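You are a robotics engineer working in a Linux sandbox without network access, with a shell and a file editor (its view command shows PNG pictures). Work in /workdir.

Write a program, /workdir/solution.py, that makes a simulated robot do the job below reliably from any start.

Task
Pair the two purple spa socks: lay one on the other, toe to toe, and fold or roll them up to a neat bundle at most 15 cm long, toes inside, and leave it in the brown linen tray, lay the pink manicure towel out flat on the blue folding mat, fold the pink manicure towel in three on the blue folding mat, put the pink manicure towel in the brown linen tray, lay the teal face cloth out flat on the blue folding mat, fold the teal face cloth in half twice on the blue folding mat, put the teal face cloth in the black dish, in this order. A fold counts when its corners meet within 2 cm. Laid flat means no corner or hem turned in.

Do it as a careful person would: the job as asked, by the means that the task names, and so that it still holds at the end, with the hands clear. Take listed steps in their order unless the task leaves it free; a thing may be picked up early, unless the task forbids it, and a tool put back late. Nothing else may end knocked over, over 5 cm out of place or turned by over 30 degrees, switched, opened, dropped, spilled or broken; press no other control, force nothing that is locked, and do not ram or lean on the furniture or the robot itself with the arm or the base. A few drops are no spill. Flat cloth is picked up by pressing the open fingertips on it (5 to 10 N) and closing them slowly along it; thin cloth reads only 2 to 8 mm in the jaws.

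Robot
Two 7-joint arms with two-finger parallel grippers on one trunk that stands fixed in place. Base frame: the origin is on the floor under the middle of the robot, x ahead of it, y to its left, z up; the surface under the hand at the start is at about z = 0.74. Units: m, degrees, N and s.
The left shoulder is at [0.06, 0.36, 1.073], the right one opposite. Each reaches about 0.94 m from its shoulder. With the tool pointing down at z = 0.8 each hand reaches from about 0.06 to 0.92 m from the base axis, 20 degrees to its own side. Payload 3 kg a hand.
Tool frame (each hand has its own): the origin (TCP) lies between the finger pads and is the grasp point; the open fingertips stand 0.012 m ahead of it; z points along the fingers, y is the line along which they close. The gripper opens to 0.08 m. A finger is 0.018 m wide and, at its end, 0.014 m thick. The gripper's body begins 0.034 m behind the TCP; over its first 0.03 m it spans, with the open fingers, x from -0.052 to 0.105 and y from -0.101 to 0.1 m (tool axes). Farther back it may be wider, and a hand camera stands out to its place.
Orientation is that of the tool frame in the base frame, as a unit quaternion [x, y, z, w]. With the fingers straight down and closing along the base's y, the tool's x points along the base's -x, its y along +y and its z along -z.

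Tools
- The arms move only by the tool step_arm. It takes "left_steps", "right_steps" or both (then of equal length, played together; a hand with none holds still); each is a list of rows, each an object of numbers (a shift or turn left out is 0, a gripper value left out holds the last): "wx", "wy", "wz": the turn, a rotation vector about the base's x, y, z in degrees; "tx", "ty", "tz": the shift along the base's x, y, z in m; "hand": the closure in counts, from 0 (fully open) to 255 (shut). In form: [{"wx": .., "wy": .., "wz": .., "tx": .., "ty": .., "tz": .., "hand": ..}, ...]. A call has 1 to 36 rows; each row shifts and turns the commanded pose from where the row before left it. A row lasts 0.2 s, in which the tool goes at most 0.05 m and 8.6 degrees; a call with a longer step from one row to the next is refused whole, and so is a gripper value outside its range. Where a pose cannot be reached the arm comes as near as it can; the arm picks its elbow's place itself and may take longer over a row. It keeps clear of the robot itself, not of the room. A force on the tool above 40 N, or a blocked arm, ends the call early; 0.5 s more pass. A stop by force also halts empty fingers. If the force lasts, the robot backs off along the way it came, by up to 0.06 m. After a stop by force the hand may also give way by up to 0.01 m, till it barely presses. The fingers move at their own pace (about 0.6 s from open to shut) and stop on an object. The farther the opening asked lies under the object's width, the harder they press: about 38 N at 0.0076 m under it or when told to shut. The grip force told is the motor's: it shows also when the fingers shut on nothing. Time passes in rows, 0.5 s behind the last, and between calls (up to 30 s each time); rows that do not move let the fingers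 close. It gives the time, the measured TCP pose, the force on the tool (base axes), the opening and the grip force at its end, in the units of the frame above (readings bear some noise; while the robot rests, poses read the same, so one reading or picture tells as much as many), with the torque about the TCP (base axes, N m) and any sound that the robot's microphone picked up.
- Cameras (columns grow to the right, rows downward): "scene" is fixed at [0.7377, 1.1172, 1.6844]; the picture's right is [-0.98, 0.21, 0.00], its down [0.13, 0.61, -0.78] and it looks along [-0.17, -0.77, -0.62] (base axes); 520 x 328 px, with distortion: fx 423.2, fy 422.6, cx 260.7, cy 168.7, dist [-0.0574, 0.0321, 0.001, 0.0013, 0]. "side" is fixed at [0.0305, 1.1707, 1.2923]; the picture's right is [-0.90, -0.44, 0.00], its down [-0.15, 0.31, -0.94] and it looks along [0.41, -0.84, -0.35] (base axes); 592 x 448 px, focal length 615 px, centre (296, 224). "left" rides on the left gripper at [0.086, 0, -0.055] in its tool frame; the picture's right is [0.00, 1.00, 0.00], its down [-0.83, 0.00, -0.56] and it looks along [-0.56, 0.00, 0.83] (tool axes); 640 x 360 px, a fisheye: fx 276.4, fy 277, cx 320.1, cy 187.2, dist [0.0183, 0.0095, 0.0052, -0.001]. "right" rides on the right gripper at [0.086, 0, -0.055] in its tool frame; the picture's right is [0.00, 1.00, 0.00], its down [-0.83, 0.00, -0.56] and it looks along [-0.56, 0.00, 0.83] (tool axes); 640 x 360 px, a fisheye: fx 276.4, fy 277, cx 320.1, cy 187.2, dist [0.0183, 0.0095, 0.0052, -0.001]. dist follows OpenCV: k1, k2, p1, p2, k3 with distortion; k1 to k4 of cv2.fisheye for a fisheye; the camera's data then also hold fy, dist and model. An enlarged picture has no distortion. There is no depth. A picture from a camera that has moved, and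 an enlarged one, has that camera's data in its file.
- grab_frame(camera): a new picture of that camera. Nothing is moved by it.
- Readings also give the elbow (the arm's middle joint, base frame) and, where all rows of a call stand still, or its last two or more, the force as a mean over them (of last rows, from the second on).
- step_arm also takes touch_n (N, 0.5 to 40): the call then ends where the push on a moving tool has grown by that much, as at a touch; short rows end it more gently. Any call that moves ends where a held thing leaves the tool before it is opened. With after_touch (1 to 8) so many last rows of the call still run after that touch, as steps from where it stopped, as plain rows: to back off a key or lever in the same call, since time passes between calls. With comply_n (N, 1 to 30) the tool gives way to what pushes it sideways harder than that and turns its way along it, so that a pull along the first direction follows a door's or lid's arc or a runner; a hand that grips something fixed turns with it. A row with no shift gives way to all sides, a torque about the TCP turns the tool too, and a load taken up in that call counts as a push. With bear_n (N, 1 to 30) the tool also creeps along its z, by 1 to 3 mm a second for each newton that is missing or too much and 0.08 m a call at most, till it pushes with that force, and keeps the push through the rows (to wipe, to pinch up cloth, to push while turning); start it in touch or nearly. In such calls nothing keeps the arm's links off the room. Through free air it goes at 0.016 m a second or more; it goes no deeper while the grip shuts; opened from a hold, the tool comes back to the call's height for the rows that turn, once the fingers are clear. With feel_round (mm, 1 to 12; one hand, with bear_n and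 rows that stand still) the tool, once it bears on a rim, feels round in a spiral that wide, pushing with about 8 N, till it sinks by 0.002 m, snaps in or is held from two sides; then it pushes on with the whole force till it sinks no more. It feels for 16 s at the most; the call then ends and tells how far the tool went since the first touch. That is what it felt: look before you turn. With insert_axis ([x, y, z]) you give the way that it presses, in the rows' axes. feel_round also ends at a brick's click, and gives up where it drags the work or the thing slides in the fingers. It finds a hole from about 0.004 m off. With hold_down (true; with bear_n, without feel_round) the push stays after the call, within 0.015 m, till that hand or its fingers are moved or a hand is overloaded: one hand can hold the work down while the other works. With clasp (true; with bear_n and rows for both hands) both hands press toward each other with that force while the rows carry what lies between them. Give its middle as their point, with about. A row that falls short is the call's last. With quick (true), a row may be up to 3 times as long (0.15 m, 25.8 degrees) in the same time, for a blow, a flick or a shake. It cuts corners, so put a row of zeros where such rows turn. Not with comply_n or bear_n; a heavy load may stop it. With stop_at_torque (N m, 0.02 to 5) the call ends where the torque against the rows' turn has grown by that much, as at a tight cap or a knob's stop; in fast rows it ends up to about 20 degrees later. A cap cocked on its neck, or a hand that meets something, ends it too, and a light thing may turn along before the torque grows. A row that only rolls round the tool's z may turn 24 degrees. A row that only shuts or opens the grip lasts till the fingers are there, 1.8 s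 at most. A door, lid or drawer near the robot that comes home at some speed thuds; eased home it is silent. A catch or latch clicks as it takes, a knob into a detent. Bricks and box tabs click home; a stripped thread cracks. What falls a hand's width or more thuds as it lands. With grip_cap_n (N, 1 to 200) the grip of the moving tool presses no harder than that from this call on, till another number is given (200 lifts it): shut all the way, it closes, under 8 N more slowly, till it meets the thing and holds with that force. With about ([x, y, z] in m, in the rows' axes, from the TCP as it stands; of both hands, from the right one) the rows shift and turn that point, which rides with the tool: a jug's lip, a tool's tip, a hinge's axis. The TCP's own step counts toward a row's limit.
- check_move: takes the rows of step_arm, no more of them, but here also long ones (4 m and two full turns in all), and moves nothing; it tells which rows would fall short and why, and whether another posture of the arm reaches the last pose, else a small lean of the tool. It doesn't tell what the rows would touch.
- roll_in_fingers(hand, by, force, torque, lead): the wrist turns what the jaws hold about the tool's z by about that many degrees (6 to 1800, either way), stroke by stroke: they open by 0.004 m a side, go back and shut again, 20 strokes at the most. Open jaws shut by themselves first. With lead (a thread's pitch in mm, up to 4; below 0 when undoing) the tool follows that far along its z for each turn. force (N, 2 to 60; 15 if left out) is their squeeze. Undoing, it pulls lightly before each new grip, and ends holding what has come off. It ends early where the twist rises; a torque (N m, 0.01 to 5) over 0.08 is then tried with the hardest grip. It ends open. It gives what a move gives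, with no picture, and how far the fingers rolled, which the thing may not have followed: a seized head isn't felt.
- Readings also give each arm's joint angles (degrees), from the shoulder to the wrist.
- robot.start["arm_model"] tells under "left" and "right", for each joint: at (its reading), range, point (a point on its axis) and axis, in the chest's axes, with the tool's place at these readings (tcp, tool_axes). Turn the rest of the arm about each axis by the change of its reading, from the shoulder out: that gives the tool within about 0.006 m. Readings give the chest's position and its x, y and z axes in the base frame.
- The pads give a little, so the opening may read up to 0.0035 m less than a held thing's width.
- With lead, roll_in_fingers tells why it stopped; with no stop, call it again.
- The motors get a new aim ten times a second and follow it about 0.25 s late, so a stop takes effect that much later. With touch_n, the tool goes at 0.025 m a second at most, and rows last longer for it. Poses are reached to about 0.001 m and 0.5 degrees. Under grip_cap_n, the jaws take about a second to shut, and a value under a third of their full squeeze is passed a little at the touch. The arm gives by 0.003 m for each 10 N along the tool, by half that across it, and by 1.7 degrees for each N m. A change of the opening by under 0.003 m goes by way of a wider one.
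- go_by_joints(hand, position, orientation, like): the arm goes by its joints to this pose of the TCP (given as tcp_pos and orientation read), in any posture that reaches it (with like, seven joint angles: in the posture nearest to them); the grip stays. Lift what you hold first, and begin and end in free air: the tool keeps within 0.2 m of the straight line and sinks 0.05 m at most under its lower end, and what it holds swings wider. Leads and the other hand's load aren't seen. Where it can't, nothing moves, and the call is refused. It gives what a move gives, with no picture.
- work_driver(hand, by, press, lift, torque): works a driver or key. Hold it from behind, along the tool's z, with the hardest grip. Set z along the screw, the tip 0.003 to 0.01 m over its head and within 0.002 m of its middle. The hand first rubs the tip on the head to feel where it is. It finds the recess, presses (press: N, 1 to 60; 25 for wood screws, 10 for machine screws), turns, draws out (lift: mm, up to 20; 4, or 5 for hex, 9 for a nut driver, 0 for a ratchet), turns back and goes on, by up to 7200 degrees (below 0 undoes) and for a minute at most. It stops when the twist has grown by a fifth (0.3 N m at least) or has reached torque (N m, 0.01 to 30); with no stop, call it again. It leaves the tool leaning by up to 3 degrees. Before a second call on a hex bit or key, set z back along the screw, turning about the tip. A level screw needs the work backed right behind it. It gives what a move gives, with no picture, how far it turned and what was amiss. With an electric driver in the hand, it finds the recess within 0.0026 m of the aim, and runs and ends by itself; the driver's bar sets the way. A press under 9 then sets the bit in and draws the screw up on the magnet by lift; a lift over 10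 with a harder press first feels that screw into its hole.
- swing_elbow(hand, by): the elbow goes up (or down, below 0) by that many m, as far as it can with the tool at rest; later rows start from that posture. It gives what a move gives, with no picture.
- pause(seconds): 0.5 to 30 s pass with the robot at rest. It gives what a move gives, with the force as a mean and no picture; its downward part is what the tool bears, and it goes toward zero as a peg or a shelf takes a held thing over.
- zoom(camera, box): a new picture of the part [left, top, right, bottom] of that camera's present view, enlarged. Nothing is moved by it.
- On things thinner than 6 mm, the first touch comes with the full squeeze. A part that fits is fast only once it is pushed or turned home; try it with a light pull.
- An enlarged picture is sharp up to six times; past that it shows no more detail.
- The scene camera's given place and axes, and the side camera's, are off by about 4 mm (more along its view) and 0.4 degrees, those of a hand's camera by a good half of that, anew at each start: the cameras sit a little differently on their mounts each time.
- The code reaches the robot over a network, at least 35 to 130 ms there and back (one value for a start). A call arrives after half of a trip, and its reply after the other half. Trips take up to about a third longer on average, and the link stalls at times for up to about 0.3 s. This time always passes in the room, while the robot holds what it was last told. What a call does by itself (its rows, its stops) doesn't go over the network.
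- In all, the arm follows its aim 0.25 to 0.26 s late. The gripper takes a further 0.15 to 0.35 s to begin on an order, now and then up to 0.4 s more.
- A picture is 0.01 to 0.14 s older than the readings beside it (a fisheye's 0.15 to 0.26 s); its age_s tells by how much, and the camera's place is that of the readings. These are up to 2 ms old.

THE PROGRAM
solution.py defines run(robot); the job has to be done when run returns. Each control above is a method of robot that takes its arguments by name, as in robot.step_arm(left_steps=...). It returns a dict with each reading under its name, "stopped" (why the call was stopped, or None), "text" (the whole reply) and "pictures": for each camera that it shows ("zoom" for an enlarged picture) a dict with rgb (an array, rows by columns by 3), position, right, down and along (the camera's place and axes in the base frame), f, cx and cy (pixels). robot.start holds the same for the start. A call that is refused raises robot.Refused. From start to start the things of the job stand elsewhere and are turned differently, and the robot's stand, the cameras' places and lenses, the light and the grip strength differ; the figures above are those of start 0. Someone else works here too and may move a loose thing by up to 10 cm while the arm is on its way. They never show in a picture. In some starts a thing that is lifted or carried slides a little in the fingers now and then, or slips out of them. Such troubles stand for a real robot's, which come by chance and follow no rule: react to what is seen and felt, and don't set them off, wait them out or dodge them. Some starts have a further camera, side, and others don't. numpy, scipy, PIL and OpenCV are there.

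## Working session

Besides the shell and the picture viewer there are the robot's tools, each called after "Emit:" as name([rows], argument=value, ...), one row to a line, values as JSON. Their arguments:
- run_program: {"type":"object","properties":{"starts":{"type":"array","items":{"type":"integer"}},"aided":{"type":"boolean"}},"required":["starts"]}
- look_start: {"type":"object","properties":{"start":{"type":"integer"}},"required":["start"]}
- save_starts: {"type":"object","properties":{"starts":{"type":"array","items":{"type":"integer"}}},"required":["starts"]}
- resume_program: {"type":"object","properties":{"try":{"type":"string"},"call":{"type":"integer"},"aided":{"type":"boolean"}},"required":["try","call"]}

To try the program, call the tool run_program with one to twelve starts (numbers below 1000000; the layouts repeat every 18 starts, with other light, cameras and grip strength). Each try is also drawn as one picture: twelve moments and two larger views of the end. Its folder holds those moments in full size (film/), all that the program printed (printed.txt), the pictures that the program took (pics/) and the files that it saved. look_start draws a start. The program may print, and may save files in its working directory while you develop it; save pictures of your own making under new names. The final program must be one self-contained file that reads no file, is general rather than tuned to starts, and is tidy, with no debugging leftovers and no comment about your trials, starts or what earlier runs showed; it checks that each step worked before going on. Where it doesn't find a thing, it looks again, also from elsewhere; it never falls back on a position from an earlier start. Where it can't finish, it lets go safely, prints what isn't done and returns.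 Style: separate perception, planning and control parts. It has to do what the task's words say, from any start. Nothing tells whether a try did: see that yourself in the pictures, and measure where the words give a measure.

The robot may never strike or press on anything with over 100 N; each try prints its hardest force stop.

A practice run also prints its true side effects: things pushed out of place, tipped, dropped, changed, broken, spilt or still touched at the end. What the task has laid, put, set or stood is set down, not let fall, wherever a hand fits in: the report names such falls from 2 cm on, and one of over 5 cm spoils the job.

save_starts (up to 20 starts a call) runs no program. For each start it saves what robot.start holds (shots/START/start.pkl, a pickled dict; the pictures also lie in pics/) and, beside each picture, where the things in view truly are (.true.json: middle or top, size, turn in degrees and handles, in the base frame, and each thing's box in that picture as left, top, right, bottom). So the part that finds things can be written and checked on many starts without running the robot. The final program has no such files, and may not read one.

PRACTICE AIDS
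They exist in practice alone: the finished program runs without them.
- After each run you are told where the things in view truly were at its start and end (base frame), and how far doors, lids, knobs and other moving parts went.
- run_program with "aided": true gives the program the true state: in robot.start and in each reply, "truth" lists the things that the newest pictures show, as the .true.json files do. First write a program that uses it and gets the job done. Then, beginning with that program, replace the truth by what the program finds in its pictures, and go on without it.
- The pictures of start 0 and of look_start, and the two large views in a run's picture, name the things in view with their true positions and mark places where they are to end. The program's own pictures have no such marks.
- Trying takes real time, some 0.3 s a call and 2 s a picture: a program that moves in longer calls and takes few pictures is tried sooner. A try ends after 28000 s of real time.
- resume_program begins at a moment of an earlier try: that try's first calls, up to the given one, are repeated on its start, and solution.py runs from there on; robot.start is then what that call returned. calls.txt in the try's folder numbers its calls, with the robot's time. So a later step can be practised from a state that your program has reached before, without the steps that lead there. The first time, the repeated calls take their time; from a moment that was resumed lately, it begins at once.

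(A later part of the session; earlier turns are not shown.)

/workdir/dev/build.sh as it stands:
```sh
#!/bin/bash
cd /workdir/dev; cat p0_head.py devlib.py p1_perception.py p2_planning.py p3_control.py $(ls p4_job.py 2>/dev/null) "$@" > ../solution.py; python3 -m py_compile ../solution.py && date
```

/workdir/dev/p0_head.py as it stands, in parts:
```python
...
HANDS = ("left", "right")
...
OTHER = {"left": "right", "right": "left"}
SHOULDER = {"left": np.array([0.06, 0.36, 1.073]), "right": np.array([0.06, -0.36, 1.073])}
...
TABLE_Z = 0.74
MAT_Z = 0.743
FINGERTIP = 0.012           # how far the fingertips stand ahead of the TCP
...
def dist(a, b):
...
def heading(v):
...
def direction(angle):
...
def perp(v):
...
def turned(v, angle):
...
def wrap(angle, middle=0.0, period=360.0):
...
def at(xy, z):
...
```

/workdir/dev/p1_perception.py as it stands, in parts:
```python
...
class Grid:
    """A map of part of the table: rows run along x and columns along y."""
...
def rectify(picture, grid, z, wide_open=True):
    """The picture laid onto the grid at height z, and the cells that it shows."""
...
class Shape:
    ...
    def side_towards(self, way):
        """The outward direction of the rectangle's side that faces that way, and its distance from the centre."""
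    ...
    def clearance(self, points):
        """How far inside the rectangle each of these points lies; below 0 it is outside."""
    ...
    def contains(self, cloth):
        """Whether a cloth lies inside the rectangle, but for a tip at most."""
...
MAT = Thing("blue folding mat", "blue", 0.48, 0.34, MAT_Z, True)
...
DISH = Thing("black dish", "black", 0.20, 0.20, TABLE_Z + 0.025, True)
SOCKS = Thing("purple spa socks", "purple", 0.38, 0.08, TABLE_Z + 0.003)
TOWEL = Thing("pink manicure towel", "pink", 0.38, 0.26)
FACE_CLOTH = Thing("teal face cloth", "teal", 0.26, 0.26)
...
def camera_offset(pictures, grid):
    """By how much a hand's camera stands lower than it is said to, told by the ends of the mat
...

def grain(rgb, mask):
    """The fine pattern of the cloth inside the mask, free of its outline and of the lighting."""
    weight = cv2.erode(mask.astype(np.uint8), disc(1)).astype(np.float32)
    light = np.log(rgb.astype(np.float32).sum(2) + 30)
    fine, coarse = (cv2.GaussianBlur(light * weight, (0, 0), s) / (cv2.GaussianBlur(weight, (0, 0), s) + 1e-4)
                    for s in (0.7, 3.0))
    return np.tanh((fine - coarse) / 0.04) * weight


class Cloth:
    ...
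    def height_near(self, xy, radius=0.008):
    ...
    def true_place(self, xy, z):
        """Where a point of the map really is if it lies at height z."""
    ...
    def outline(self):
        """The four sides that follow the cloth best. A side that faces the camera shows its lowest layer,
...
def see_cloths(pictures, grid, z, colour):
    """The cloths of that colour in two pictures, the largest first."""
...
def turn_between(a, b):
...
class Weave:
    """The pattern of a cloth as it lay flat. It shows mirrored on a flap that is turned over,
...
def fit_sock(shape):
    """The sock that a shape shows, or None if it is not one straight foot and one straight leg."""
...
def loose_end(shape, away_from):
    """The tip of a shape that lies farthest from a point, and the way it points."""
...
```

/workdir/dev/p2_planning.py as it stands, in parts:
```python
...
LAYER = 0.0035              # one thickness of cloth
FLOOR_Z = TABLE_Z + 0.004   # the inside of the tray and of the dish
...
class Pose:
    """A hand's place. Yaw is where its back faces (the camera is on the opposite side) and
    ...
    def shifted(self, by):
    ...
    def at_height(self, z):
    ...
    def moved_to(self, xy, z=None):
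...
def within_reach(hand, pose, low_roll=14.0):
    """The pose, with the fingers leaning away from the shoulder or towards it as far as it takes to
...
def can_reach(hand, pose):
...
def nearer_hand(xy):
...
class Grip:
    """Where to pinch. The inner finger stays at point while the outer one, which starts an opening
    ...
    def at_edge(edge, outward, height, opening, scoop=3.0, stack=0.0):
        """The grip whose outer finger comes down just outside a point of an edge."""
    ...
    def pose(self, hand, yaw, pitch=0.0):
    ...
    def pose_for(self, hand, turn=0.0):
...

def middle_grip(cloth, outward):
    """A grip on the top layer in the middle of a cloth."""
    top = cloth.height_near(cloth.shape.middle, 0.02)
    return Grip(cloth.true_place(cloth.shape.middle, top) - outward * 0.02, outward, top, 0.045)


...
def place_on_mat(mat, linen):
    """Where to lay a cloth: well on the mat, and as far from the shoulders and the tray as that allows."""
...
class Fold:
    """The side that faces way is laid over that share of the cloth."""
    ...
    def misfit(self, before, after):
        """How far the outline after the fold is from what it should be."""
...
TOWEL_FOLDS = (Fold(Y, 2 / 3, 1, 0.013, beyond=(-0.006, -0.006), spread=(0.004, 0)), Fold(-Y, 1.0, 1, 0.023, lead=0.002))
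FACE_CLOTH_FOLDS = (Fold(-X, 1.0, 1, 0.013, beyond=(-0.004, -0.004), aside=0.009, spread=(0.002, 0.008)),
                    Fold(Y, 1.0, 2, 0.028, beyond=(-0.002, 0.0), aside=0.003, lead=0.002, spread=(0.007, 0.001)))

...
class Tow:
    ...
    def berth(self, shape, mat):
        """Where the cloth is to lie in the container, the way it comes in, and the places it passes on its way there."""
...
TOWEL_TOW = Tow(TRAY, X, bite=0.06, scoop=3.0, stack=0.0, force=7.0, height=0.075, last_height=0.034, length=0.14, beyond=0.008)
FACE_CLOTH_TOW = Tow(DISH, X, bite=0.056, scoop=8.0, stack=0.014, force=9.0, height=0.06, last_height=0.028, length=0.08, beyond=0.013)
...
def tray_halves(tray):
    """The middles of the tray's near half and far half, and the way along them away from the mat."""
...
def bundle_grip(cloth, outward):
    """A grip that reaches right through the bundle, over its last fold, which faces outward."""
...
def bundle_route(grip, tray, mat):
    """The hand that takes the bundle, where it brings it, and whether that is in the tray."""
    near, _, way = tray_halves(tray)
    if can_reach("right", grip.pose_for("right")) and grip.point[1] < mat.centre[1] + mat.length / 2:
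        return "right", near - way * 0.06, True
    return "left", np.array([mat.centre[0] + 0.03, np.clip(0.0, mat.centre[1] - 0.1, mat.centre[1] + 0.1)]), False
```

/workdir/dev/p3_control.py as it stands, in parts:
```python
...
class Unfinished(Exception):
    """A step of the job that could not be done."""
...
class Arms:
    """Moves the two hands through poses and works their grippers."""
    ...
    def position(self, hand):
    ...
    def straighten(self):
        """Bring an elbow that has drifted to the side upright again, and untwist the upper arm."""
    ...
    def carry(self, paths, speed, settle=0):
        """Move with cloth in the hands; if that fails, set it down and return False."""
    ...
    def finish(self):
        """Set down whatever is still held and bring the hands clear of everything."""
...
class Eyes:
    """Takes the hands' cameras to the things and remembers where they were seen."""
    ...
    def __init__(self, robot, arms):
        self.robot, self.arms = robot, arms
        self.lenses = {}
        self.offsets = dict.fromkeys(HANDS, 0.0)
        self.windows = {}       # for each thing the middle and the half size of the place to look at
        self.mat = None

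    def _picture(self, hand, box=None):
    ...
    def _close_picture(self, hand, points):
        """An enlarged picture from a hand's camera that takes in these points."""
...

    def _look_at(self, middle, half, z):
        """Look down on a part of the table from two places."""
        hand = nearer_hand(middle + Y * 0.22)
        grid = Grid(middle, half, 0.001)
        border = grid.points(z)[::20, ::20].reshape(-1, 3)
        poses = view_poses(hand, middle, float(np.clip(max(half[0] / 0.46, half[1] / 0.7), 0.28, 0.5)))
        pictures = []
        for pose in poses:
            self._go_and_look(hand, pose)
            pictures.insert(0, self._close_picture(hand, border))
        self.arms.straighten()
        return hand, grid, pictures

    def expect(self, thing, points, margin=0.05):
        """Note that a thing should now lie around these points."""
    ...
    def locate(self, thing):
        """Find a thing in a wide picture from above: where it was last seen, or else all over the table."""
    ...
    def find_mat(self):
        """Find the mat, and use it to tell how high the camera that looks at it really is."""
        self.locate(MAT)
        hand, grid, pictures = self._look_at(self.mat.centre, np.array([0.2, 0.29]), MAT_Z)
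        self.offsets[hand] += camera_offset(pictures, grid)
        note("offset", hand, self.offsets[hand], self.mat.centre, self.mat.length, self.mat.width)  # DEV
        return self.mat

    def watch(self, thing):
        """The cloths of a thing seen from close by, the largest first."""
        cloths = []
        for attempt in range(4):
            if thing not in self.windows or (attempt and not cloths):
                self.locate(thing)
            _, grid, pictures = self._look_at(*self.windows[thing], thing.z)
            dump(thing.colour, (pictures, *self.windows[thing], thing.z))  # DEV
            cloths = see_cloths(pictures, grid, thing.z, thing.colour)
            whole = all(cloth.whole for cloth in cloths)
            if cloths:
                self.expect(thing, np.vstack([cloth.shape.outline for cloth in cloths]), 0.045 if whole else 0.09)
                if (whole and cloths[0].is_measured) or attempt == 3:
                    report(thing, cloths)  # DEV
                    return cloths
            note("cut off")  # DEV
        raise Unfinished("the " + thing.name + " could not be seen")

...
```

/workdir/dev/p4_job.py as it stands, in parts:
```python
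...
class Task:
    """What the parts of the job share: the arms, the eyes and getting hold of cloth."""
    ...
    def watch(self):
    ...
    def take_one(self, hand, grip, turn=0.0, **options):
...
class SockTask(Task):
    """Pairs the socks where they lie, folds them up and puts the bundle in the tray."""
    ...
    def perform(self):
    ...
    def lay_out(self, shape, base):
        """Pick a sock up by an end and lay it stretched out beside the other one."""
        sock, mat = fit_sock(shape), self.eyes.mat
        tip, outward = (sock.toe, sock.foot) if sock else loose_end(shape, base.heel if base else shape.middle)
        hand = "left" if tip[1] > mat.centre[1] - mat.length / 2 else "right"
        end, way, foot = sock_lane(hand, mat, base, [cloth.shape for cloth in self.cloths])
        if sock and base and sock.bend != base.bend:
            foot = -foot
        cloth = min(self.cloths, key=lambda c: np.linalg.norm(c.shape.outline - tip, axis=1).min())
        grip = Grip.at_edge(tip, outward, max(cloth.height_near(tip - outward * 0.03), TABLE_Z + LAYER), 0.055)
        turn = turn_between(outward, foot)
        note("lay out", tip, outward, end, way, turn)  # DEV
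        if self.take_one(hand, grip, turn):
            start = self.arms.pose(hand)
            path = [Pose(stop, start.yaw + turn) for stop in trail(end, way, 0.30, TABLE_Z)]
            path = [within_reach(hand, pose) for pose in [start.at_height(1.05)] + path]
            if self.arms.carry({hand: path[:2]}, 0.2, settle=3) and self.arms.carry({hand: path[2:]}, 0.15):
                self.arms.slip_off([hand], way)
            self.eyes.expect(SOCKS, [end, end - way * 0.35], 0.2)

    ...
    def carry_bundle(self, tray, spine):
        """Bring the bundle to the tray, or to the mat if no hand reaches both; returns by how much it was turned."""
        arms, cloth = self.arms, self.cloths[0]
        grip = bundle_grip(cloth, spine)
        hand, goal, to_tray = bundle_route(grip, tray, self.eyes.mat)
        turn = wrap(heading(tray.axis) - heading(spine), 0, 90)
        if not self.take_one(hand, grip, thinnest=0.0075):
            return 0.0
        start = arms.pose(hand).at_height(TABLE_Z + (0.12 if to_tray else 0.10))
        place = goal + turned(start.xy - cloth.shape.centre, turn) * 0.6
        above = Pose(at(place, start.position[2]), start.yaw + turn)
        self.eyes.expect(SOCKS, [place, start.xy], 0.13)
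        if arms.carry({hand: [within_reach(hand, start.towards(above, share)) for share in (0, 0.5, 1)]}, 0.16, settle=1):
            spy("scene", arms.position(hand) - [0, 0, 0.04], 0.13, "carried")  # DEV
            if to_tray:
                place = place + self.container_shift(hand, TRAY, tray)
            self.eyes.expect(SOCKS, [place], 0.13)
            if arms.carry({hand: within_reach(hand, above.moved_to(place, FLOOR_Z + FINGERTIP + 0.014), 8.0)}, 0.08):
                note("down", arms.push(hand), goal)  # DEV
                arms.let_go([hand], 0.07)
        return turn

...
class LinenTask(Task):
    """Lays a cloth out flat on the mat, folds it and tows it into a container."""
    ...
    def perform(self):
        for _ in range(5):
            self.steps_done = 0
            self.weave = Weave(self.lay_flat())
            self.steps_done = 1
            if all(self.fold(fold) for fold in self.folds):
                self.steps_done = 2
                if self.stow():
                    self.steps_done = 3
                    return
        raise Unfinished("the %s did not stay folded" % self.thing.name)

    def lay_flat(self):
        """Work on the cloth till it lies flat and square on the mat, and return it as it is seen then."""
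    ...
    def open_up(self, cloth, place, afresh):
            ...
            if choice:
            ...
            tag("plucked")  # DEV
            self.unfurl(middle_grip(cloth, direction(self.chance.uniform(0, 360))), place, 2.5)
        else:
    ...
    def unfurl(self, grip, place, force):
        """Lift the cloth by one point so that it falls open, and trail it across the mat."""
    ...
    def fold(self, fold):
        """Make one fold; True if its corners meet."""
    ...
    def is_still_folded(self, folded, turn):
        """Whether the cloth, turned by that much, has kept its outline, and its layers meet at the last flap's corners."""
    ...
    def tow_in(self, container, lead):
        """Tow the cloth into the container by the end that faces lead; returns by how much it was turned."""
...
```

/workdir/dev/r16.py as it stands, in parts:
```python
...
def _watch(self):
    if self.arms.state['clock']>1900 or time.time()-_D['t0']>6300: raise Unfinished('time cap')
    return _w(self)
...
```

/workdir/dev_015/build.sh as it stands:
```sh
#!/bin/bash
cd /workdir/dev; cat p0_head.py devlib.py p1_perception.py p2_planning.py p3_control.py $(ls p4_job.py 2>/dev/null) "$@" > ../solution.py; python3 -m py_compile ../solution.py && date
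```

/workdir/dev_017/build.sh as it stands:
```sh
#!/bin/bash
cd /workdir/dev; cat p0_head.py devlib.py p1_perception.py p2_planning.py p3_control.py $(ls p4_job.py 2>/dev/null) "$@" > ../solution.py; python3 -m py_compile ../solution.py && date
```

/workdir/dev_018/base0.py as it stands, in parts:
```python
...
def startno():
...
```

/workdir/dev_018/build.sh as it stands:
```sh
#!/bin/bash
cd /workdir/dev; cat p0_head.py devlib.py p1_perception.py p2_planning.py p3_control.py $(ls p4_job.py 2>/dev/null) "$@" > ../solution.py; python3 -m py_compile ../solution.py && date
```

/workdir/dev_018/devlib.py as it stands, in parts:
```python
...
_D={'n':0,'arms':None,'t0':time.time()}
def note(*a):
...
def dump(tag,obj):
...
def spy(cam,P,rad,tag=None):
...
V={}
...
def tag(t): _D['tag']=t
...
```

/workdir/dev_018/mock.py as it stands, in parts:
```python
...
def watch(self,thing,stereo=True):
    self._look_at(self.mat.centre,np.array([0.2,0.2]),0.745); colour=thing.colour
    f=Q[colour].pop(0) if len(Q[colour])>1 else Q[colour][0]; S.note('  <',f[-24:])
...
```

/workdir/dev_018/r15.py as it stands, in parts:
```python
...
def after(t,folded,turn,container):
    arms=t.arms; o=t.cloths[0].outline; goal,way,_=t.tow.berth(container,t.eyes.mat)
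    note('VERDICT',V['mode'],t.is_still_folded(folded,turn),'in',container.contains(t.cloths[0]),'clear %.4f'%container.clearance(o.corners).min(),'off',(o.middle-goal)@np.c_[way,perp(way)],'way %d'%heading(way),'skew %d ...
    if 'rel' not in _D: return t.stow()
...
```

```bash
cd /workdir; cp -r dev dev_019; cd dev; python3 - <<'EOF'
import re
def sub(f,a,b):
    s=open(f).read(); assert s.count(a)==1,(f,a,s.count(a)); open(f,'w').write(s.replace(a,b))
# ---- perception
sub('p1_perception.py','''def grain(rgb, mask):''','''def is_washed_out(picture, mat):
    """Whether a picture is so bright that the cloth on the mat shows as plain white."""
    grid = Grid(mat.centre, np.array([MAT.width, MAT.length]) / 2 - 0.01, 0.003)
    rgb, seen = rectify(picture, grid, MAT_Z)
    return np.count_nonzero(seen & (rgb.min(2) > 245)) * grid.cell ** 2 > 0.01


def grain(rgb, mask):''')
# ---- eyes
sub('p3_control.py','''        self.windows = {} ''','''        self.dazzled = set()    # the hands whose cameras have washed a cloth out
        self.windows = {} ''')
sub('p3_control.py','''    def _look_at(self, middle, half, z):
        """Look down on a part of the table from two places."""
        hand = nearer_hand(middle + Y * 0.22)
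        grid''','''    def _lookout(self, place):
        """The hand that is to look at a place: the other one if the nearer one's camera is too bright."""
        hand = nearer_hand(place + Y * 0.22)
        return OTHER[hand] if self.dazzled == {hand} and self.mat.clearance(place) > 0 else hand

    def _look_at(self, hand, middle, half, z):
        """Look down on a part of the table from two places. A wide picture is less bright than an enlarged one."""
        grid''')
sub('p3_control.py','''            pictures.insert(0, self._close_picture(hand, border))
        self.arms.straighten()
        return hand, grid, pictures''','''            pictures.insert(0, self._picture(hand) if self.dazzled == set(HANDS) else self._close_picture(hand, border))
        self.arms.straighten()
        return grid, pictures''')
sub('p3_control.py','''        """Find the mat, and use it to tell how high the camera that looks at it really is."""
        self.locate(MAT)
        hand, grid, pictures = self._look_at(self.mat.centre, np.array([0.2, 0.29]), MAT_Z)
        self.offsets[hand] += camera_offset(pictures, grid)
        note("offset", hand, self.offsets[hand], self.mat.centre, self.mat.length, self.mat.width)  # DEV
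        return self.mat''','''        """Find the mat, and use it to tell how high the hands' cameras really are."""
        self.locate(MAT)
        for hand in reversed(HANDS):
            grid, pictures = self._look_at(hand, self.mat.centre, np.array([0.2, 0.29]), MAT_Z)
            self.offsets[hand] += camera_offset(pictures, grid)
            note("offset", hand, self.offsets[hand], self.mat.centre, self.mat.length, self.mat.width)  # DEV''')
sub('p3_control.py','''        for attempt in range(4):
            if thing not in self.windows or (attempt and not cloths):
                self.locate(thing)
            _, grid, pictures = self._look_at(*self.windows[thing], thing.z)
            dump(thing.colour, (pictures, *self.windows[thing], thing.z))  # DEV
            cloths = see_cloths(pictures, grid, thing.z, thing.colour)
''','''        for attempt in range(5):
            if thing not in self.windows or (attempt and not cloths):
                self.locate(thing)
            hand = self._lookout(self.windows[thing][0])
            grid, pictures = self._look_at(hand, *self.windows[thing], thing.z)
            if hand not in self.dazzled and any(is_washed_out(picture, self.mat) for picture in pictures):
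                note("dazzled", hand)  # DEV
                self.dazzled.add(hand)
                return self.watch(thing)
            dump(thing.colour, (pictures, *self.windows[thing], thing.z))  # DEV
            cloths = see_cloths(pictures, grid, thing.z, thing.colour)
''')
sub('p3_control.py','or attempt == 3:','or attempt == 4:')
# ---- socks
sub('p2_planning.py','''    """The hand that takes the bundle, where it brings it, and whether that is in the tray."""
    near, _, way = tray_halves(tray)
    if can_reach("right", grip.pose_for("right")) and grip.point[1] < mat.centre[1] + mat.length / 2:
        return "right", near - way * 0.06, True
    return "left", np.array([mat.centre[0] + 0.03, np.clip(0.0, mat.centre[1] - 0.1, mat.centre[1] + 0.1)]), False
''','''    """The hand that takes the bundle, where it brings it, and whether that is in the tray.
    If not, it is a place on the bare table beside the mat that both hands reach."""
    near, _, way = tray_halves(tray)
    if dist(grip.point, SHOULDER["right"][:2]) < 0.8 and can_reach("right", grip.pose_for("right")):
        return "right", near - way * 0.045, True
    return "left", mat.centre + [-0.085, mat.length / 2 + 0.075], False


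def bundle_landing(hand, end, way):
    """Poses that set the bundle down while moving that way, so that what hangs from the fingers trails behind."""
    return [within_reach(hand, pose, 8.0) for pose in (end.shifted(at(-way * V.get("trail", 0.035), 0.045)), end)]
''')
sub('p4_job.py','''        """Bring the bundle to the tray, or to the mat if no hand reaches both; returns by how much it was turned."""
        arms, cloth = self.arms, self.cloths[0]
        grip = bundle_grip(cloth, spine)
        hand, goal, to_tray = bundle_route(grip, tray, self.eyes.mat)
        turn = wrap(heading(tray.axis) - heading(spine), 0, 90)
        if not self.take_one(hand, grip, thinnest=0.0075):
            return 0.0
        start = arms.pose(hand).at_height(TABLE_Z + (0.12 if to_tray else 0.10))
        place = goal + turned(start.xy - cloth.shape.centre, turn) * 0.6
        above = Pose(at(place, start.position[2]), start.yaw + turn)
''','''        """Bring the bundle to the tray, or nearer to it if no hand reaches both; returns by how much it was turned."""
        arms, cloth, way = self.arms, self.cloths[0], tray.side_towards(-Y)[0]
        grip = bundle_grip(cloth, spine)
        hand, goal, to_tray = bundle_route(grip, tray, self.eyes.mat)
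        turn = turn_between(spine, way)
        if not self.take_one(hand, grip, turn, thinnest=0.0075):
            return 0.0
        start = arms.pose(hand).at_height(TABLE_Z + (0.12 if to_tray else 0.10))
        place = goal + turned(start.xy - cloth.shape.centre, turn) * 0.6
        above = Pose(at(place - way * 0.035, start.position[2]), start.yaw + turn)
''')
sub('p4_job.py','''            if arms.carry({hand: within_reach(hand, above.moved_to(place, FLOOR_Z + FINGERTIP + 0.014), 8.0)}, 0.08):''',
'''            if arms.carry({hand: bundle_landing(hand, above.moved_to(place, FLOOR_Z + FINGERTIP + 0.014), way)}, 0.08):''')
sub('p4_job.py','''        """Pick a sock up by an end and lay it stretched out beside the other one."""
        sock, mat = fit_sock(shape), self.eyes.mat
        tip, outward = (sock.toe, sock.foot) if sock else loose_end(shape, base.heel if base else shape.middle)
''','''        """Pick a sock up by an end and lay it stretched out beside the other one. Of one that lies
        doubled, the top layer alone is taken, at either end."""
        sock, mat = fit_sock(shape), self.eyes.mat
        is_doubled = shape.length < 0.25 and any(shape is cloth.shape for cloth in self.cloths)
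        away_from = base.heel if base and not is_doubled else shape.middle + self.chance.normal(0, 0.04, 2)
        tip, outward = (sock.toe, sock.foot) if sock else loose_end(shape, away_from)
''')
sub('p4_job.py','''        grip = Grip.at_edge(tip, outward, max(cloth.height_near(tip - outward * 0.03), TABLE_Z + LAYER), 0.055)
        turn = turn_between(outward, foot)
        note("lay out", tip, outward, end, way, turn)  # DEV
        if self.take_one(hand, grip, turn):''','''        height = max(cloth.height_near(tip - outward * 0.03), TABLE_Z + LAYER)
        grip = top_grip(cloth, tip - outward * 0.045, outward) if is_doubled else Grip.at_edge(tip, outward, height, 0.055)
        turn = turn_between(outward, foot)
        note("lay out", is_doubled, tip, outward, end, way, turn)  # DEV
        if self.take_one(hand, grip, turn, force=2.5 if is_doubled else 7.0):''')
sub('p2_planning.py','''def middle_grip(cloth, outward):
    """A grip on the top layer in the middle of a cloth."""
    top = cloth.height_near(cloth.shape.middle, 0.02)
    return Grip(cloth.true_place(cloth.shape.middle, top) - outward * 0.02, outward, top, 0.045)''','''def top_grip(cloth, place, outward):
    """A grip on the top layer of a cloth."""
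    top = cloth.height_near(place, 0.02)
    return Grip(cloth.true_place(place, top) - outward * 0.02, outward, top, 0.045)''')
sub('p4_job.py','middle_grip(cloth, direction(','top_grip(cloth, cloth.shape.middle, direction(')
# ---- folds
sub('p2_planning.py','''Fold(Y, 1.0, 2, 0.028, beyond=(-0.002, 0.0), aside=0.003, lead=0.002, spread=(0.007, 0.001)))''',
 '''Fold(Y, 1.0, 2, 0.028, beyond=(-0.004, 0.001), lead=0.0, spread=((0.006, 0.001), (0.002, 0))))''')
sub('p4_job.py','''        for _ in range(5):
            self.steps_done = 0
            self.weave''','''        for _ in range(9):
            self.steps_done = 0
            self.weave''')
sub('p4_job.py','''        start = arms.pose(hand)
        self.eyes.expect(self.thing, [outline.middle, goal], 0.17)''','''        start = arms.pose(hand)
        if V.get("spy"): spy("side" if "side" in arms.robot.start["pictures"] else "scene", arms.position(hand), 0.1, "pinched")  # DEV
        self.eyes.expect(self.thing, [outline.middle, goal], 0.17)''')
EOF
cat > r17.py <<'EOF'
_w=Task.watch
def _watch(self):
    if self.arms.state['clock']>V.get('cap',900) or time.time()-_D['t0']>V.get('wall',4300): raise Unfinished('time cap')
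    return _w(self)
Task.watch=_watch
def rot(folds,a): return tuple(replace(f,way=turned(f.way,a).round()) for f in folds)
MODES={'A':(90,-Y,dict(bite=0.056)),'a':(90,-Y,dict(bite=0.066)),'B':(90,X,dict(bite=0.07,scoop=8.0)),'C':(0,X,dict(bite=0.072)),'D':(180,X,dict(bite=0.06,stack=0.0,force=7.0))}
def face_cycles(arms,eyes,order):
    for cycle,mode in enumerate(order):
        a,lead,kw=MODES[mode]; folds=rot(FACE_CLOTH_FOLDS,a); tow=replace(FACE_CLOTH_TOW,lead=lead,**kw)
        t=LinenTask(arms,eyes,FACE_CLOTH,folds,tow); note('CYCLE',cycle,mode)
        while True:
            t.weave=Weave(t.lay_flat()); before=t.cloths[0].outline
            ok=[]
            for f in folds:
                before=t.cloths[0].outline; ok.append(t.fold(f))
                if f.misfit(before,t.cloths[0].outline)>0.022: ok=None; break
            if ok: break
        folded=t.cloths[0].outline; note('BEFORE',mode,ok,t.is_still_folded(folded,0.0))
        for _ in range(2):
            container=eyes.locate(DISH); turn=t.tow_in(container,lead)
            tag('stowed'); t.watch()
            if turn: break
        o=t.cloths[0].outline; goal,way,_=tow.berth(container,eyes.mat)
        note('VERDICT',mode,t.is_still_folded(folded,turn),'in',container.contains(t.cloths[0]),'clear %.4f'%container.clearance(o.corners).min(),'off',(o.middle-goal)@np.c_[way,perp(way)],'skew %d'%wrap(heading(o.corners[1]-o.corners[0])-heading(container.axis),0,90))
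        if arms.state['clock']>V['cap']-170: break
        t.unfurl(top_grip(t.cloths[0],t.cloths[0].shape.middle,direction(60*cycle+startno()*30)),place_on_mat(eyes.mat,FACE_CLOTH),2.5)
def run(robot):
    s=startno(); k=[72,73,75,77,78,80,81,83,85,86,87,68].index(s); V.update(cap=1150,spy=1)
    try:
        arms=Arms(robot); eyes=Eyes(robot,arms); eyes.find_mat()
        socks=SockTask(arms,eyes)
        if s!=75:
            try: socks.perform(); note('SOCKS done')
            except Unfinished as e: note('SOCKS failed',e)
        if s==75:
            t=LinenTask(arms,eyes,TOWEL,TOWEL_FOLDS,TOWEL_TOW); t.perform(); note('TOWEL done')
        if s==80:
            note('RECOVERY'); socks.lay_out(socks.cloths[0].shape,None); eyes.locate(SOCKS); socks.perform(); note('SOCKS done again')
        face_cycles(arms,eyes,{72:'ACBa',87:'aBCA',85:'BAaC',68:'CaAB',73:'ADaB',77:'DaAC',78:'aBDA',80:'ABCa',81:'BaAD',83:'CAaD',86:'DABa',75:'aABC'}[s])
    except Exception: note(traceback.format_exc())
    arms.finish(); note('END')
EOF
sed -i 's/self._look_at(self.mat.centre,np/self._look_at("left",self.mat.centre,np/' mock.py; cat mock2.py | head -70; ./build.sh r17.py
```

```text
"""Planar renderer: exercises Eyes for real on an orthophoto of a start."""
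import sys,os,pickle,glob,numpy as np,shutil,cv2
from scipy.spatial.transform import Rotation as R
src=open('/workdir/dev/mock.py').read().split("n=int(sys.argv[1])")[0]; exec(src)
n=int(sys.argv[1]); d='/tmp/mock_start%d'%n; shutil.rmtree(d,ignore_errors=True); os.makedirs(d); os.chdir(d)
sys.path.insert(0,'/workdir'); import solution as S
SV=pickle.load(open('/workdir/runs/009_start%d/d001_survey.pkl'%n,'rb'))
G=S.Grid((0.63,0),np.array([0.5,0.9]),0.0015); O=np.full(G.shape+(3,),150,np.uint8); best=np.full(G.shape,9.)
for p in SV:
    rgb,seen=S.rectify(p,G,0.75); dd=np.linalg.norm(G.points(0.75)-p['position'],axis=2); m=seen&(dd<best); O[m]=rgb[m]; best[m]=dd[m]
class F2(Fake):
    def cam(s,h):
        r=R.from_quat(s.s[h+'_orientation']); a=r.apply(S.CAMERA_AXES_IN_TOOL)
        return dict(s.start['pictures'][h],position=np.array(s.s[h+'_tcp_pos'])+r.apply(S.CAMERA_IN_TOOL),right=a[0],down=a[1],along=a[2])
    def rays(s,c,u,v):
        x,y=(u-c['cx'])/c['f'],(v-c['cy'])/c.get('fy',c['f'])
        if c.get('model')=='fisheye':
            t=np.hypot(x,y)+1e-9; th=t/(1+0.02*t*t); x,y,z=x/t*np.sin(th),y/t*np.sin(th),np.cos(th)
        else: z=1+0*x
        return x[...,None]*c['right']+y[...,None]*c['down']+z[...,None]*c['along']
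    def render(s,c,H,W):
        v,u=np.indices((H,W)).astype(float); r=s.rays(c,u,v); k=(0.745-c['position'][2])/np.minimum(r[...,2],-1e-3)
        q=G.to_cell(c['position'][:2]+r[...,:2]*k[...,None]).astype(np.float32)
        return dict(c,rgb=cv2.remap(O,q[...,0],q[...,1],cv2.INTER_LINEAR,borderValue=(150,150,150)))
    def grab_frame(s,camera):
        return {'pictures':{camera:s.render(s.cam(camera),360,640) if camera in S.HANDS else s.start['pictures'][camera]}}
    def zoom(s,camera,box):
        assert box[2]>box[0] and box[3]>box[1],box
        if camera not in S.HANDS: return Fake.zoom(s,camera,box)
        c=s.cam(camera); u,v=np.meshgrid(np.linspace(box[0],box[2],5),np.linspace(box[1],box[3],5)); r=s.rays(c,u,v); x,y=r@c['right']/(r@c['along']),r@c['down']/(r@c['along'])
        f=640/max(np.ptp(x),np.ptp(y)); z=dict(position=c['position'],along=c['along'],right=c['right'],down=c['down'],f=f,cx=320-f*(x.max()+x.min())/2,cy=320-f*(y.max()+y.min())/2)
        return {'pictures':{'zoom':s.render(z,640,640)}}
_st=Fake.step_arm
def st(s,**k):
    if s.s['clock']>float(sys.argv[2]): raise RuntimeError('mock end')
    return _st(s,**k)
F2.step_arm=st; S.Arms.elbow_lean=lambda *a:0; S._D['T']=[np.zeros((4,3))]
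r=F2(n)
try:
    if len(sys.argv)>3:
        arms=S.Arms(r); eyes=S.Eyes(r,arms); eyes.find_mat()
        for t in (S.TRAY,S.DISH):
            sh=eyes.locate(t); print(t.name,sh.centre,sh.length,sh.width); print(S.Task(arms,eyes,S.SOCKS).container_shift('right',t,sh))
    else: S.run(r)
except RuntimeError: pass
print(open('log.txt').read()); print('calls',r.calls)
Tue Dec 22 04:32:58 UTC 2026
```

```bash
cd /workdir/dev; ./build.sh r0.py; NOADJ=1 timeout 500 python3 mock.py 2 017_start38 2>&1 | grep -v "weave\|  <\|flat?" | cut -c1-200 | head -50; timeout 200 python3 mock2.py 3 60 | cut -c1-200 | head -20
```

```text
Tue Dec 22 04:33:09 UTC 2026
Stopped: the teal face cloth would not lie flat
Not done: lay the teal face cloth out flat; fold the teal face cloth; put the teal face cloth in the black dish.
[4|1s] offset right 0.0 [0.477  0.0165] 0.4740000000000001 0.333
[9|1s] offset left 0.0 [0.477  0.0165] 0.4740000000000001 0.333
[12|2s] socks [(0.0286, 0.7474), (0.0285, 0.7472)] 2
[20|2s] pinch {'left': (0.7615, 0.009, 30, 7.0)}
[33|2s] socks [(0.0394, 0.749)] 1
[33|2s] loose 0.010006
[41|3s] pinch {'left': (0.7615, 0.009, 30, 7.0)}
[55|3s] socks [(0.0301, 0.7515)] 1
[55|3s] loose None
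[63|3s] pinch {'left': (0.765, 0.009, 30, 7.0)}
[73|4s] half 0.21610973943548076 0.09938699442195972
[80|4s] pinch {'left': (0.773, 0.009, 30, 7.0)}
[89|4s] bundle 1 0.11802377403984417 0.10657578561377698 0.1319770274763581 0.7793881237208844 0.7855773918941618
[89|4s] clearance -0.677602283312678
[97|4s] pinch {'left': (0.783, 0.009, 30, 7.0)}
[101|4s] pic 1 carried
[102|4s] down 0 [0.392  0.3285]
[109|5s] bundle 1 0.11762975834216062 0.08509518416651451 0.12257457851049477 0.7943027467876673 0.8003847426369787
[109|5s] clearance -0.28169342938248604
[117|5s] pinch {'right': (0.783, 0.009, 30, 7.0)}
[121|5s] pic 2 carried
[122|5s] down 0 [ 0.3869 -0.3498]
[129|5s] bundle 1 0.11381858551466383 0.09464261838379841 0.12285450547690259 0.7896887746751309 0.7942169490784406
[129|6s] clearance 0.05021016328963504
[139|6s] pinch {'left': (0.7943, 0.009, 30, 7.0)}
[161|7s] pinch {'left': (0.7966, 0.009, 30, 7.0)}
[185|7s] pinch {'left': (0.7886, 0.009, 30, 7.0)}
[211|8s] pinch {'left': (0.7696, 0.009, 30, 7.0)}
[236|9s] pinch {'left': (0.7839, 0.009, 30, 7.0), 'right': (0.8009, 0.009, 30, 7.0)}
[244|9s] laying 0.364 -98 [-1. -0.]
[258|10s] no option [array([0.3389, 0.0438]), array([0.5099, 0.0569])]
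[266|11s] pinch {'left': (0.7751, 0.009, 30, 7.0), 'right': (0.7686, 0.009, 30, 7.0)}
[272|11s] laying 0.365 -90 [-1. -0.]
[292|12s] rub {'left': (array([0.567 , 0.2202, 0.7645]), 3.0, array([0.0349, 0.0028])), 'right': (array([ 0.6126, -0.0667,  0.7645]), 3.0, array([0.0349, 0.0028]))} 0.0
[293|12s] rubbed {'left': (array([0.6019, 0.223 , 0.7645]), [0, 0, 3.0]), 'right': (array([ 0.6474, -0.0639,  0.7645]), [0, 0, 3.0])}
[307|13s] pinch {'left': (0.7697, 0.009, 30, 7.0), 'right': (0.7676, 0.009, 30, 7.0)}
[310|13s] laying 0.365 -90 [-1. -0.]
[324|14s] off place [ 0.0112 -0.0038] 0.01884449363608065
[333|14s] pinch {'left': (0.7645, 0.009, 30, 7.0), 'right': (0.7645, 0.009, 30, 7.0)}
[355|15s] pinch {'left': (0.7645, 0.009, 30, 7.0), 'right': (0.7645, 0.009, 30, 7.0)}
[377|16s] pinch {'left': (0.7645, 0.009, 30, 7.0), 'right': (0.7645, 0.009, 30, 7.0)}
[389|17s] clearance -0.3476904590065779
[397|17s] pinch {'right': (0.783, 0.009, 30, 7.0)}
[401|17s] pic 3 carried
[404|17s] release [ 0.5228 -0.4755  0.79  ] 0 0.009
[412|18s] pic 4 stowed_s
[412|18s] STOWED turn -91 [ -5. -10.   5.  -1.] stray 0.0085 [[-11.0, 4.0], [1.0, -1.0]] top 0.7711 0.8168 [19, 6]
[412|18s] clearance 0.02375457709122064
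[6|3s] offset right 0.0020091967351208878 [ 0.432  -0.1275] 0.48000000000000004 0.33899999999999997
[11|3s] offset left 0.002139103494055647 [ 0.432  -0.1275] 0.48000000000000004 0.33899999999999997
[16|4s] pic 1 purple_pairing
[16|4s] dump 2
[16|4s] TRUE purple []
[16|4s] socks [(0.0278, 0.7429), (0.0276, 0.7429)] 2
[22|5s] pinch {'left': (0.7615, 0.009, 30, 7.0)}
[36|6s] pic 2 purple_pairing
[36|6s] dump 3
[36|6s] TRUE purple []
[36|6s] socks [(0.0278, 0.7429), (0.0276, 0.7429)] 2
[42|6s] pinch {'left': (0.7615, 0.009, 30, 7.0)}
[56|7s] pic 3 purple_pairing
[56|7s] dump 4
[56|7s] TRUE purple []
[56|7s] socks [(0.0278, 0.7429), (0.0276, 0.7429)] 2

calls 30
```

```bash
cd /workdir/dev; ./build.sh r17.py
```

```text
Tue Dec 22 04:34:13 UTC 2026
```

Emit:
run_program(starts=[72,73,75,77,78,80,81,83,85,86,87,68], aided=true)

```text
start 72: the program ran to its end; ended at 862 s after 505 calls; force stops 1, the hardest at 40 N; side effects: none; picture: runs/020_start72/film.png
truly, at the start (base frame, m): brown linen tray top [0.469, -0.494, 0.744], turned 6.0 degrees; purple spa sock middle [0.521, 0.444, 0.743]; purple spa sock middle [0.52, 0.319, 0.743]; pink manicure towel middle [0.761, 0.143, 0.763]; blue folding mat top [0.48, -0.03, 0.743], turned -90.0 degrees; teal face cloth middle [0.805, -0.108, 0.759]; black dish top [0.798, -0.37, 0.744], turned 60.0 degrees; black dish middle [0.798, -0.37, 0.752], turned 60.0 degrees; brown linen tray middle [0.469, -0.494, 0.755], turned 6.0 degrees
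truly, at the end (base frame, m): brown linen tray top [0.47, -0.497, 0.744], turned 6.0 degrees; purple spa sock middle [0.549, 0.131, 0.752]; purple spa sock middle [0.515, 0.32, 0.748]; pink manicure towel middle [0.762, 0.143, 0.762]; blue folding mat top [0.48, -0.03, 0.743], turned -90.0 degrees; teal face cloth middle [0.511, 0.007, 0.748]; black dish top [0.798, -0.37, 0.744], turned 60.0 degrees; brown linen tray middle [0.47, -0.497, 0.755], turned 6.0 degrees

start 73: the program ran to its end; ended at 977 s after 580 calls; force stops 2, the hardest at 40 N; side effects: none; picture: runs/020_start73/film.png
truly, at the start (base frame, m): brown linen tray top [0.425, -0.445, 0.744], turned -90.0 degrees; purple spa sock middle [0.471, 0.444, 0.743]; purple spa sock middle [0.47, 0.319, 0.743]; pink manicure towel middle [0.711, 0.143, 0.763]; blue folding mat top [0.43, -0.03, 0.743], turned -90.0 degrees; teal face cloth middle [0.704, -0.082, 0.758]; black dish top [0.79, -0.332, 0.744], turned 136.0 degrees; black dish middle [0.79, -0.332, 0.752], turned 136.0 degrees; brown linen tray middle [0.425, -0.445, 0.755], turned -90.0 degrees
truly, at the end (base frame, m): brown linen tray top [0.425, -0.445, 0.744], turned -90.0 degrees; purple spa sock middle [0.403, 0.301, 0.744]; purple spa sock middle [0.446, 0.185, 0.747]; pink manicure towel middle [0.712, 0.144, 0.762]; blue folding mat top [0.43, -0.03, 0.743], turned -90.0 degrees; teal face cloth middle [0.793, -0.341, 0.758]; black dish top [0.79, -0.332, 0.744], turned 136.0 degrees; brown linen tray middle [0.425, -0.445, 0.755], turned -90.0 degrees

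start 75: the program ran to its end; ended at 1027 s after 610 calls; force stops 1, the hardest at 40 N; side effects: none; picture: runs/020_start75/film.png
truly, at the start (base frame, m): brown linen tray top [0.425, -0.545, 0.744], turned -90.0 degrees; purple spa sock middle [0.471, 0.344, 0.743]; purple spa sock middle [0.469, 0.219, 0.743]; pink manicure towel middle [0.711, 0.044, 0.763]; blue folding mat top [0.43, -0.13, 0.743], turned -90.0 degrees; teal face cloth middle [0.718, -0.185, 0.757]; black dish top [0.782, -0.42, 0.744], turned 93.0 degrees; brown linen tray middle [0.425, -0.545, 0.755], turned -90.0 degrees; black dish middle [0.782, -0.42, 0.752], turned 93.0 degrees
truly, at the end (base frame, m): brown linen tray top [0.425, -0.545, 0.744], turned -90.0 degrees; purple spa sock middle [0.471, 0.344, 0.743]; purple spa sock middle [0.469, 0.219, 0.743]; pink manicure towel middle [0.488, -0.551, 0.755]; blue folding mat top [0.43, -0.13, 0.743], turned -90.0 degrees; teal face cloth middle [0.775, -0.429, 0.758]; black dish top [0.782, -0.42, 0.744], turned 93.0 degrees; brown linen tray middle [0.425, -0.545, 0.755], turned -90.0 degrees

start 77: the program ran to its end; ended at 994 s after 596 calls; force stops 0; side effects: none; picture: runs/020_start77/film.png
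truly, at the start (base frame, m): brown linen tray top [0.425, -0.445, 0.744], turned -90.0 degrees; purple spa sock middle [0.471, 0.444, 0.743]; purple spa sock middle [0.47, 0.319, 0.743]; pink manicure towel middle [0.711, 0.143, 0.763]; blue folding mat top [0.43, -0.03, 0.743], turned -90.0 degrees; teal face cloth middle [0.73, -0.115, 0.758]; black dish top [0.754, -0.412, 0.744], turned -109.0 degrees; black dish middle [0.754, -0.412, 0.752], turned -109.0 degrees; brown linen tray middle [0.425, -0.445, 0.755], turned -90.0 degrees
truly, at the end (base frame, m): brown linen tray top [0.425, -0.445, 0.744], turned -90.0 degrees; purple spa sock middle [0.354, -0.379, 0.771]; purple spa sock middle [0.34, -0.383, 0.768]; pink manicure towel middle [0.711, 0.144, 0.761]; blue folding mat top [0.43, -0.03, 0.743], turned -90.0 degrees; teal face cloth middle [0.752, -0.418, 0.758]; black dish top [0.754, -0.412, 0.744], turned -109.0 degrees; brown linen tray middle [0.425, -0.445, 0.755], turned -90.0 degrees

start 78: the program ran to its end; ended at 1142 s after 674 calls; force stops 0; side effects: none; picture: runs/020_start78/film.png
truly, at the start (base frame, m): brown linen tray top [0.425, -0.445, 0.744], turned -90.0 degrees; purple spa sock middle [0.471, 0.444, 0.743]; purple spa sock middle [0.47, 0.319, 0.743]; pink manicure towel middle [0.766, 0.172, 0.763]; blue folding mat top [0.43, -0.03, 0.743], turned -90.0 degrees; teal face cloth middle [0.714, -0.106, 0.758]; black dish top [0.792, -0.381, 0.744], turned -144.0 degrees; brown linen tray middle [0.425, -0.445, 0.755], turned -90.0 degrees; black dish middle [0.792, -0.381, 0.752], turned -144.0 degrees
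truly, at the end (base frame, m): brown linen tray top [0.425, -0.445, 0.744], turned -90.0 degrees; purple spa sock middle [0.347, -0.375, 0.771]; purple spa sock middle [0.337, -0.375, 0.768]; pink manicure towel middle [0.766, 0.172, 0.763]; blue folding mat top [0.43, -0.03, 0.743], turned -90.0 degrees; teal face cloth middle [0.801, -0.393, 0.759]; black dish top [0.794, -0.381, 0.744], turned -144.0 degrees; brown linen tray middle [0.425, -0.445, 0.755], turned -90.0 degrees

start 80: the program ran to its end; ended at 630 s after 430 calls; force stops 0; side effects: none; picture: runs/020_start80/film.png
truly, at the start (base frame, m): brown linen tray top [0.425, -0.395, 0.744], turned -90.0 degrees; purple spa sock middle [0.471, 0.494, 0.743]; purple spa sock middle [0.47, 0.369, 0.743]; pink manicure towel middle [0.712, 0.193, 0.763]; blue folding mat top [0.43, 0.02, 0.743], turned -90.0 degrees; teal face cloth middle [0.718, -0.036, 0.757]; black dish top [0.754, -0.255, 0.744], turned 102.0 degrees; brown linen tray middle [0.425, -0.395, 0.755], turned -90.0 degrees; black dish middle [0.754, -0.255, 0.752], turned 102.0 degrees
truly, at the end (base frame, m): brown linen tray top [0.425, -0.395, 0.744], turned -90.0 degrees; purple spa sock middle [0.405, 0.544, 0.749]; purple spa sock middle [0.415, 0.529, 0.749]; pink manicure towel middle [0.711, 0.194, 0.762]; blue folding mat top [0.43, 0.02, 0.743], turned -90.0 degrees; teal face cloth middle [0.718, -0.036, 0.757]; black dish top [0.754, -0.255, 0.744], turned 102.0 degrees; brown linen tray middle [0.425, -0.395, 0.755], turned -90.0 degrees

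start 81: the program ran to its end; ended at 985 s after 576 calls; force stops 0; side effects: none; picture: runs/020_start81/film.png
truly, at the start (base frame, m): brown linen tray top [0.425, -0.445, 0.744], turned -90.0 degrees; purple spa sock middle [0.471, 0.444, 0.743]; purple spa sock middle [0.47, 0.319, 0.743]; pink manicure towel middle [0.773, 0.175, 0.762]; blue folding mat top [0.43, -0.03, 0.743], turned -90.0 degrees; teal face cloth middle [0.775, -0.064, 0.757]; black dish top [0.725, -0.402, 0.744], turned 14.0 degrees; black dish middle [0.725, -0.402, 0.752], turned 14.0 degrees; brown linen tray middle [0.425, -0.445, 0.755], turned -90.0 degrees
truly, at the end (base frame, m): brown linen tray top [0.425, -0.445, 0.744], turned -90.0 degrees; purple spa sock middle [0.351, -0.35, 0.766]; purple spa sock middle [0.343, -0.357, 0.766]; pink manicure towel middle [0.773, 0.175, 0.762]; blue folding mat top [0.43, -0.03, 0.743], turned -90.0 degrees; teal face cloth middle [0.722, -0.413, 0.758]; black dish top [0.725, -0.402, 0.744], turned 14.0 degrees; brown linen tray middle [0.425, -0.445, 0.755], turned -90.0 degrees

start 83: the program ran to its end; ended at 1177 s after 719 calls; force stops 0; side effects: none; picture: runs/020_start83/film.png
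truly, at the start (base frame, m): brown linen tray top [0.425, -0.445, 0.744], turned -90.0 degrees; purple spa sock middle [0.471, 0.444, 0.743]; purple spa sock middle [0.47, 0.319, 0.743]; pink manicure towel middle [0.711, 0.143, 0.763]; blue folding mat top [0.43, -0.03, 0.743], turned -90.0 degrees; teal face cloth middle [0.758, -0.076, 0.757]; black dish top [0.744, -0.333, 0.744], turned -88.0 degrees; black dish middle [0.744, -0.333, 0.752], turned -88.0 degrees; brown linen tray middle [0.425, -0.445, 0.755], turned -90.0 degrees
truly, at the end (base frame, m): brown linen tray top [0.425, -0.445, 0.744], turned -90.0 degrees; purple spa sock middle [0.342, -0.382, 0.773]; purple spa sock middle [0.335, -0.38, 0.77]; pink manicure towel middle [0.711, 0.144, 0.762]; blue folding mat top [0.43, -0.03, 0.743], turned -90.0 degrees; teal face cloth middle [0.445, -0.006, 0.746]; black dish top [0.744, -0.333, 0.744], turned -88.0 degrees; brown linen tray middle [0.425, -0.445, 0.755], turned -90.0 degrees

start 85: the program ran to its end; ended at 782 s after 436 calls; force stops 1, the hardest at 48 N; side effects: linen tray was pushed out of place; picture: runs/020_start85/film.png
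truly, at the start (base frame, m): brown linen tray top [0.481, -0.552, 0.744], turned -92.0 degrees; purple spa sock middle [0.521, 0.394, 0.743]; purple spa sock middle [0.519, 0.269, 0.743]; pink manicure towel middle [0.761, 0.094, 0.763]; blue folding mat top [0.48, -0.08, 0.743], turned -90.0 degrees; teal face cloth middle [0.771, -0.164, 0.757]; black dish top [0.843, -0.431, 0.744], turned -9.0 degrees; brown linen tray middle [0.481, -0.552, 0.755], turned -92.0 degrees
truly, at the end (base frame, m): brown linen tray top [0.559, -0.059, 0.752], turned -68.0 degrees; purple spa sock middle [0.425, 0.232, 0.747]; purple spa sock middle [0.469, 0.078, 0.758]; pink manicure towel middle [0.752, 0.092, 0.756]; blue folding mat top [0.48, -0.08, 0.743], turned -90.0 degrees; teal face cloth middle [0.485, -0.078, 0.763]; black dish top [0.843, -0.431, 0.744], turned -9.0 degrees

start 86: the program ran to its end; ended at 1148 s after 702 calls; force stops 0; side effects: none; picture: runs/020_start86/film.png
truly, at the start (base frame, m): brown linen tray top [0.437, -0.453, 0.744], turned -4.0 degrees; purple spa sock middle [0.471, 0.444, 0.743]; purple spa sock middle [0.47, 0.319, 0.743]; pink manicure towel middle [0.711, 0.143, 0.763]; blue folding mat top [0.43, -0.03, 0.743], turned -90.0 degrees; teal face cloth middle [0.741, -0.096, 0.756]; black dish top [0.772, -0.437, 0.744], turned -63.0 degrees; brown linen tray middle [0.437, -0.453, 0.755], turned -4.0 degrees; black dish middle [0.772, -0.437, 0.752], turned -63.0 degrees
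truly, at the end (base frame, m): brown linen tray top [0.437, -0.453, 0.744], turned -4.0 degrees; purple spa sock middle [0.365, -0.387, 0.772]; purple spa sock middle [0.359, -0.385, 0.769]; pink manicure towel middle [0.712, 0.143, 0.762]; blue folding mat top [0.43, -0.03, 0.743], turned -90.0 degrees; teal face cloth middle [0.772, -0.452, 0.757]; black dish top [0.772, -0.437, 0.744], turned -63.0 degrees; brown linen tray middle [0.437, -0.453, 0.755], turned -4.0 degrees

start 87: the program ran to its end; ended at 995 s after 563 calls; force stops 1, the hardest at 40 N; side effects: none; picture: runs/020_start87/film.png
truly, at the start (base frame, m): brown linen tray top [0.475, -0.495, 0.744], turned -90.0 degrees; purple spa sock middle [0.521, 0.394, 0.743]; purple spa sock middle [0.52, 0.269, 0.743]; pink manicure towel middle [0.761, 0.093, 0.763]; blue folding mat top [0.48, -0.08, 0.743], turned -90.0 degrees; teal face cloth middle [0.745, -0.145, 0.757]; black dish top [0.836, -0.426, 0.744], turned 90.0 degrees; brown linen tray middle [0.475, -0.495, 0.755], turned -90.0 degrees
truly, at the end (base frame, m): brown linen tray top [0.475, -0.495, 0.744], turned -90.0 degrees; purple spa sock middle [0.399, -0.436, 0.771]; purple spa sock middle [0.399, -0.433, 0.768]; pink manicure towel middle [0.762, 0.094, 0.761]; blue folding mat top [0.48, -0.08, 0.743], turned -90.0 degrees; teal face cloth middle [0.838, -0.421, 0.759]; black dish top [0.836, -0.426, 0.744], turned 90.0 degrees; brown linen tray middle [0.475, -0.495, 0.755], turned -90.0 degrees

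start 68: the program ran to its end; ended at 1180 s after 677 calls; force stops 1, the hardest at 40 N; side effects: none; picture: runs/020_start68/film.png
truly, at the start (base frame, m): brown linen tray top [0.437, -0.453, 0.744], turned -4.0 degrees; purple spa sock middle [0.471, 0.444, 0.743]; purple spa sock middle [0.47, 0.319, 0.743]; pink manicure towel middle [0.711, 0.143, 0.763]; blue folding mat top [0.43, -0.03, 0.743], turned -90.0 degrees; teal face cloth middle [0.741, -0.096, 0.756]; black dish top [0.772, -0.437, 0.744], turned -63.0 degrees; brown linen tray middle [0.437, -0.453, 0.755], turned -4.0 degrees; black dish middle [0.772, -0.437, 0.752], turned -63.0 degrees
truly, at the end (base frame, m): brown linen tray top [0.437, -0.453, 0.744], turned -4.0 degrees; purple spa sock middle [0.368, -0.365, 0.767]; purple spa sock middle [0.364, -0.366, 0.765]; pink manicure towel middle [0.711, 0.145, 0.761]; blue folding mat top [0.43, -0.03, 0.743], turned -90.0 degrees; teal face cloth middle [0.435, -0.107, 0.762]; black dish top [0.772, -0.437, 0.744], turned -63.0 degrees; brown linen tray middle [0.437, -0.453, 0.755], turned -4.0 degrees
```

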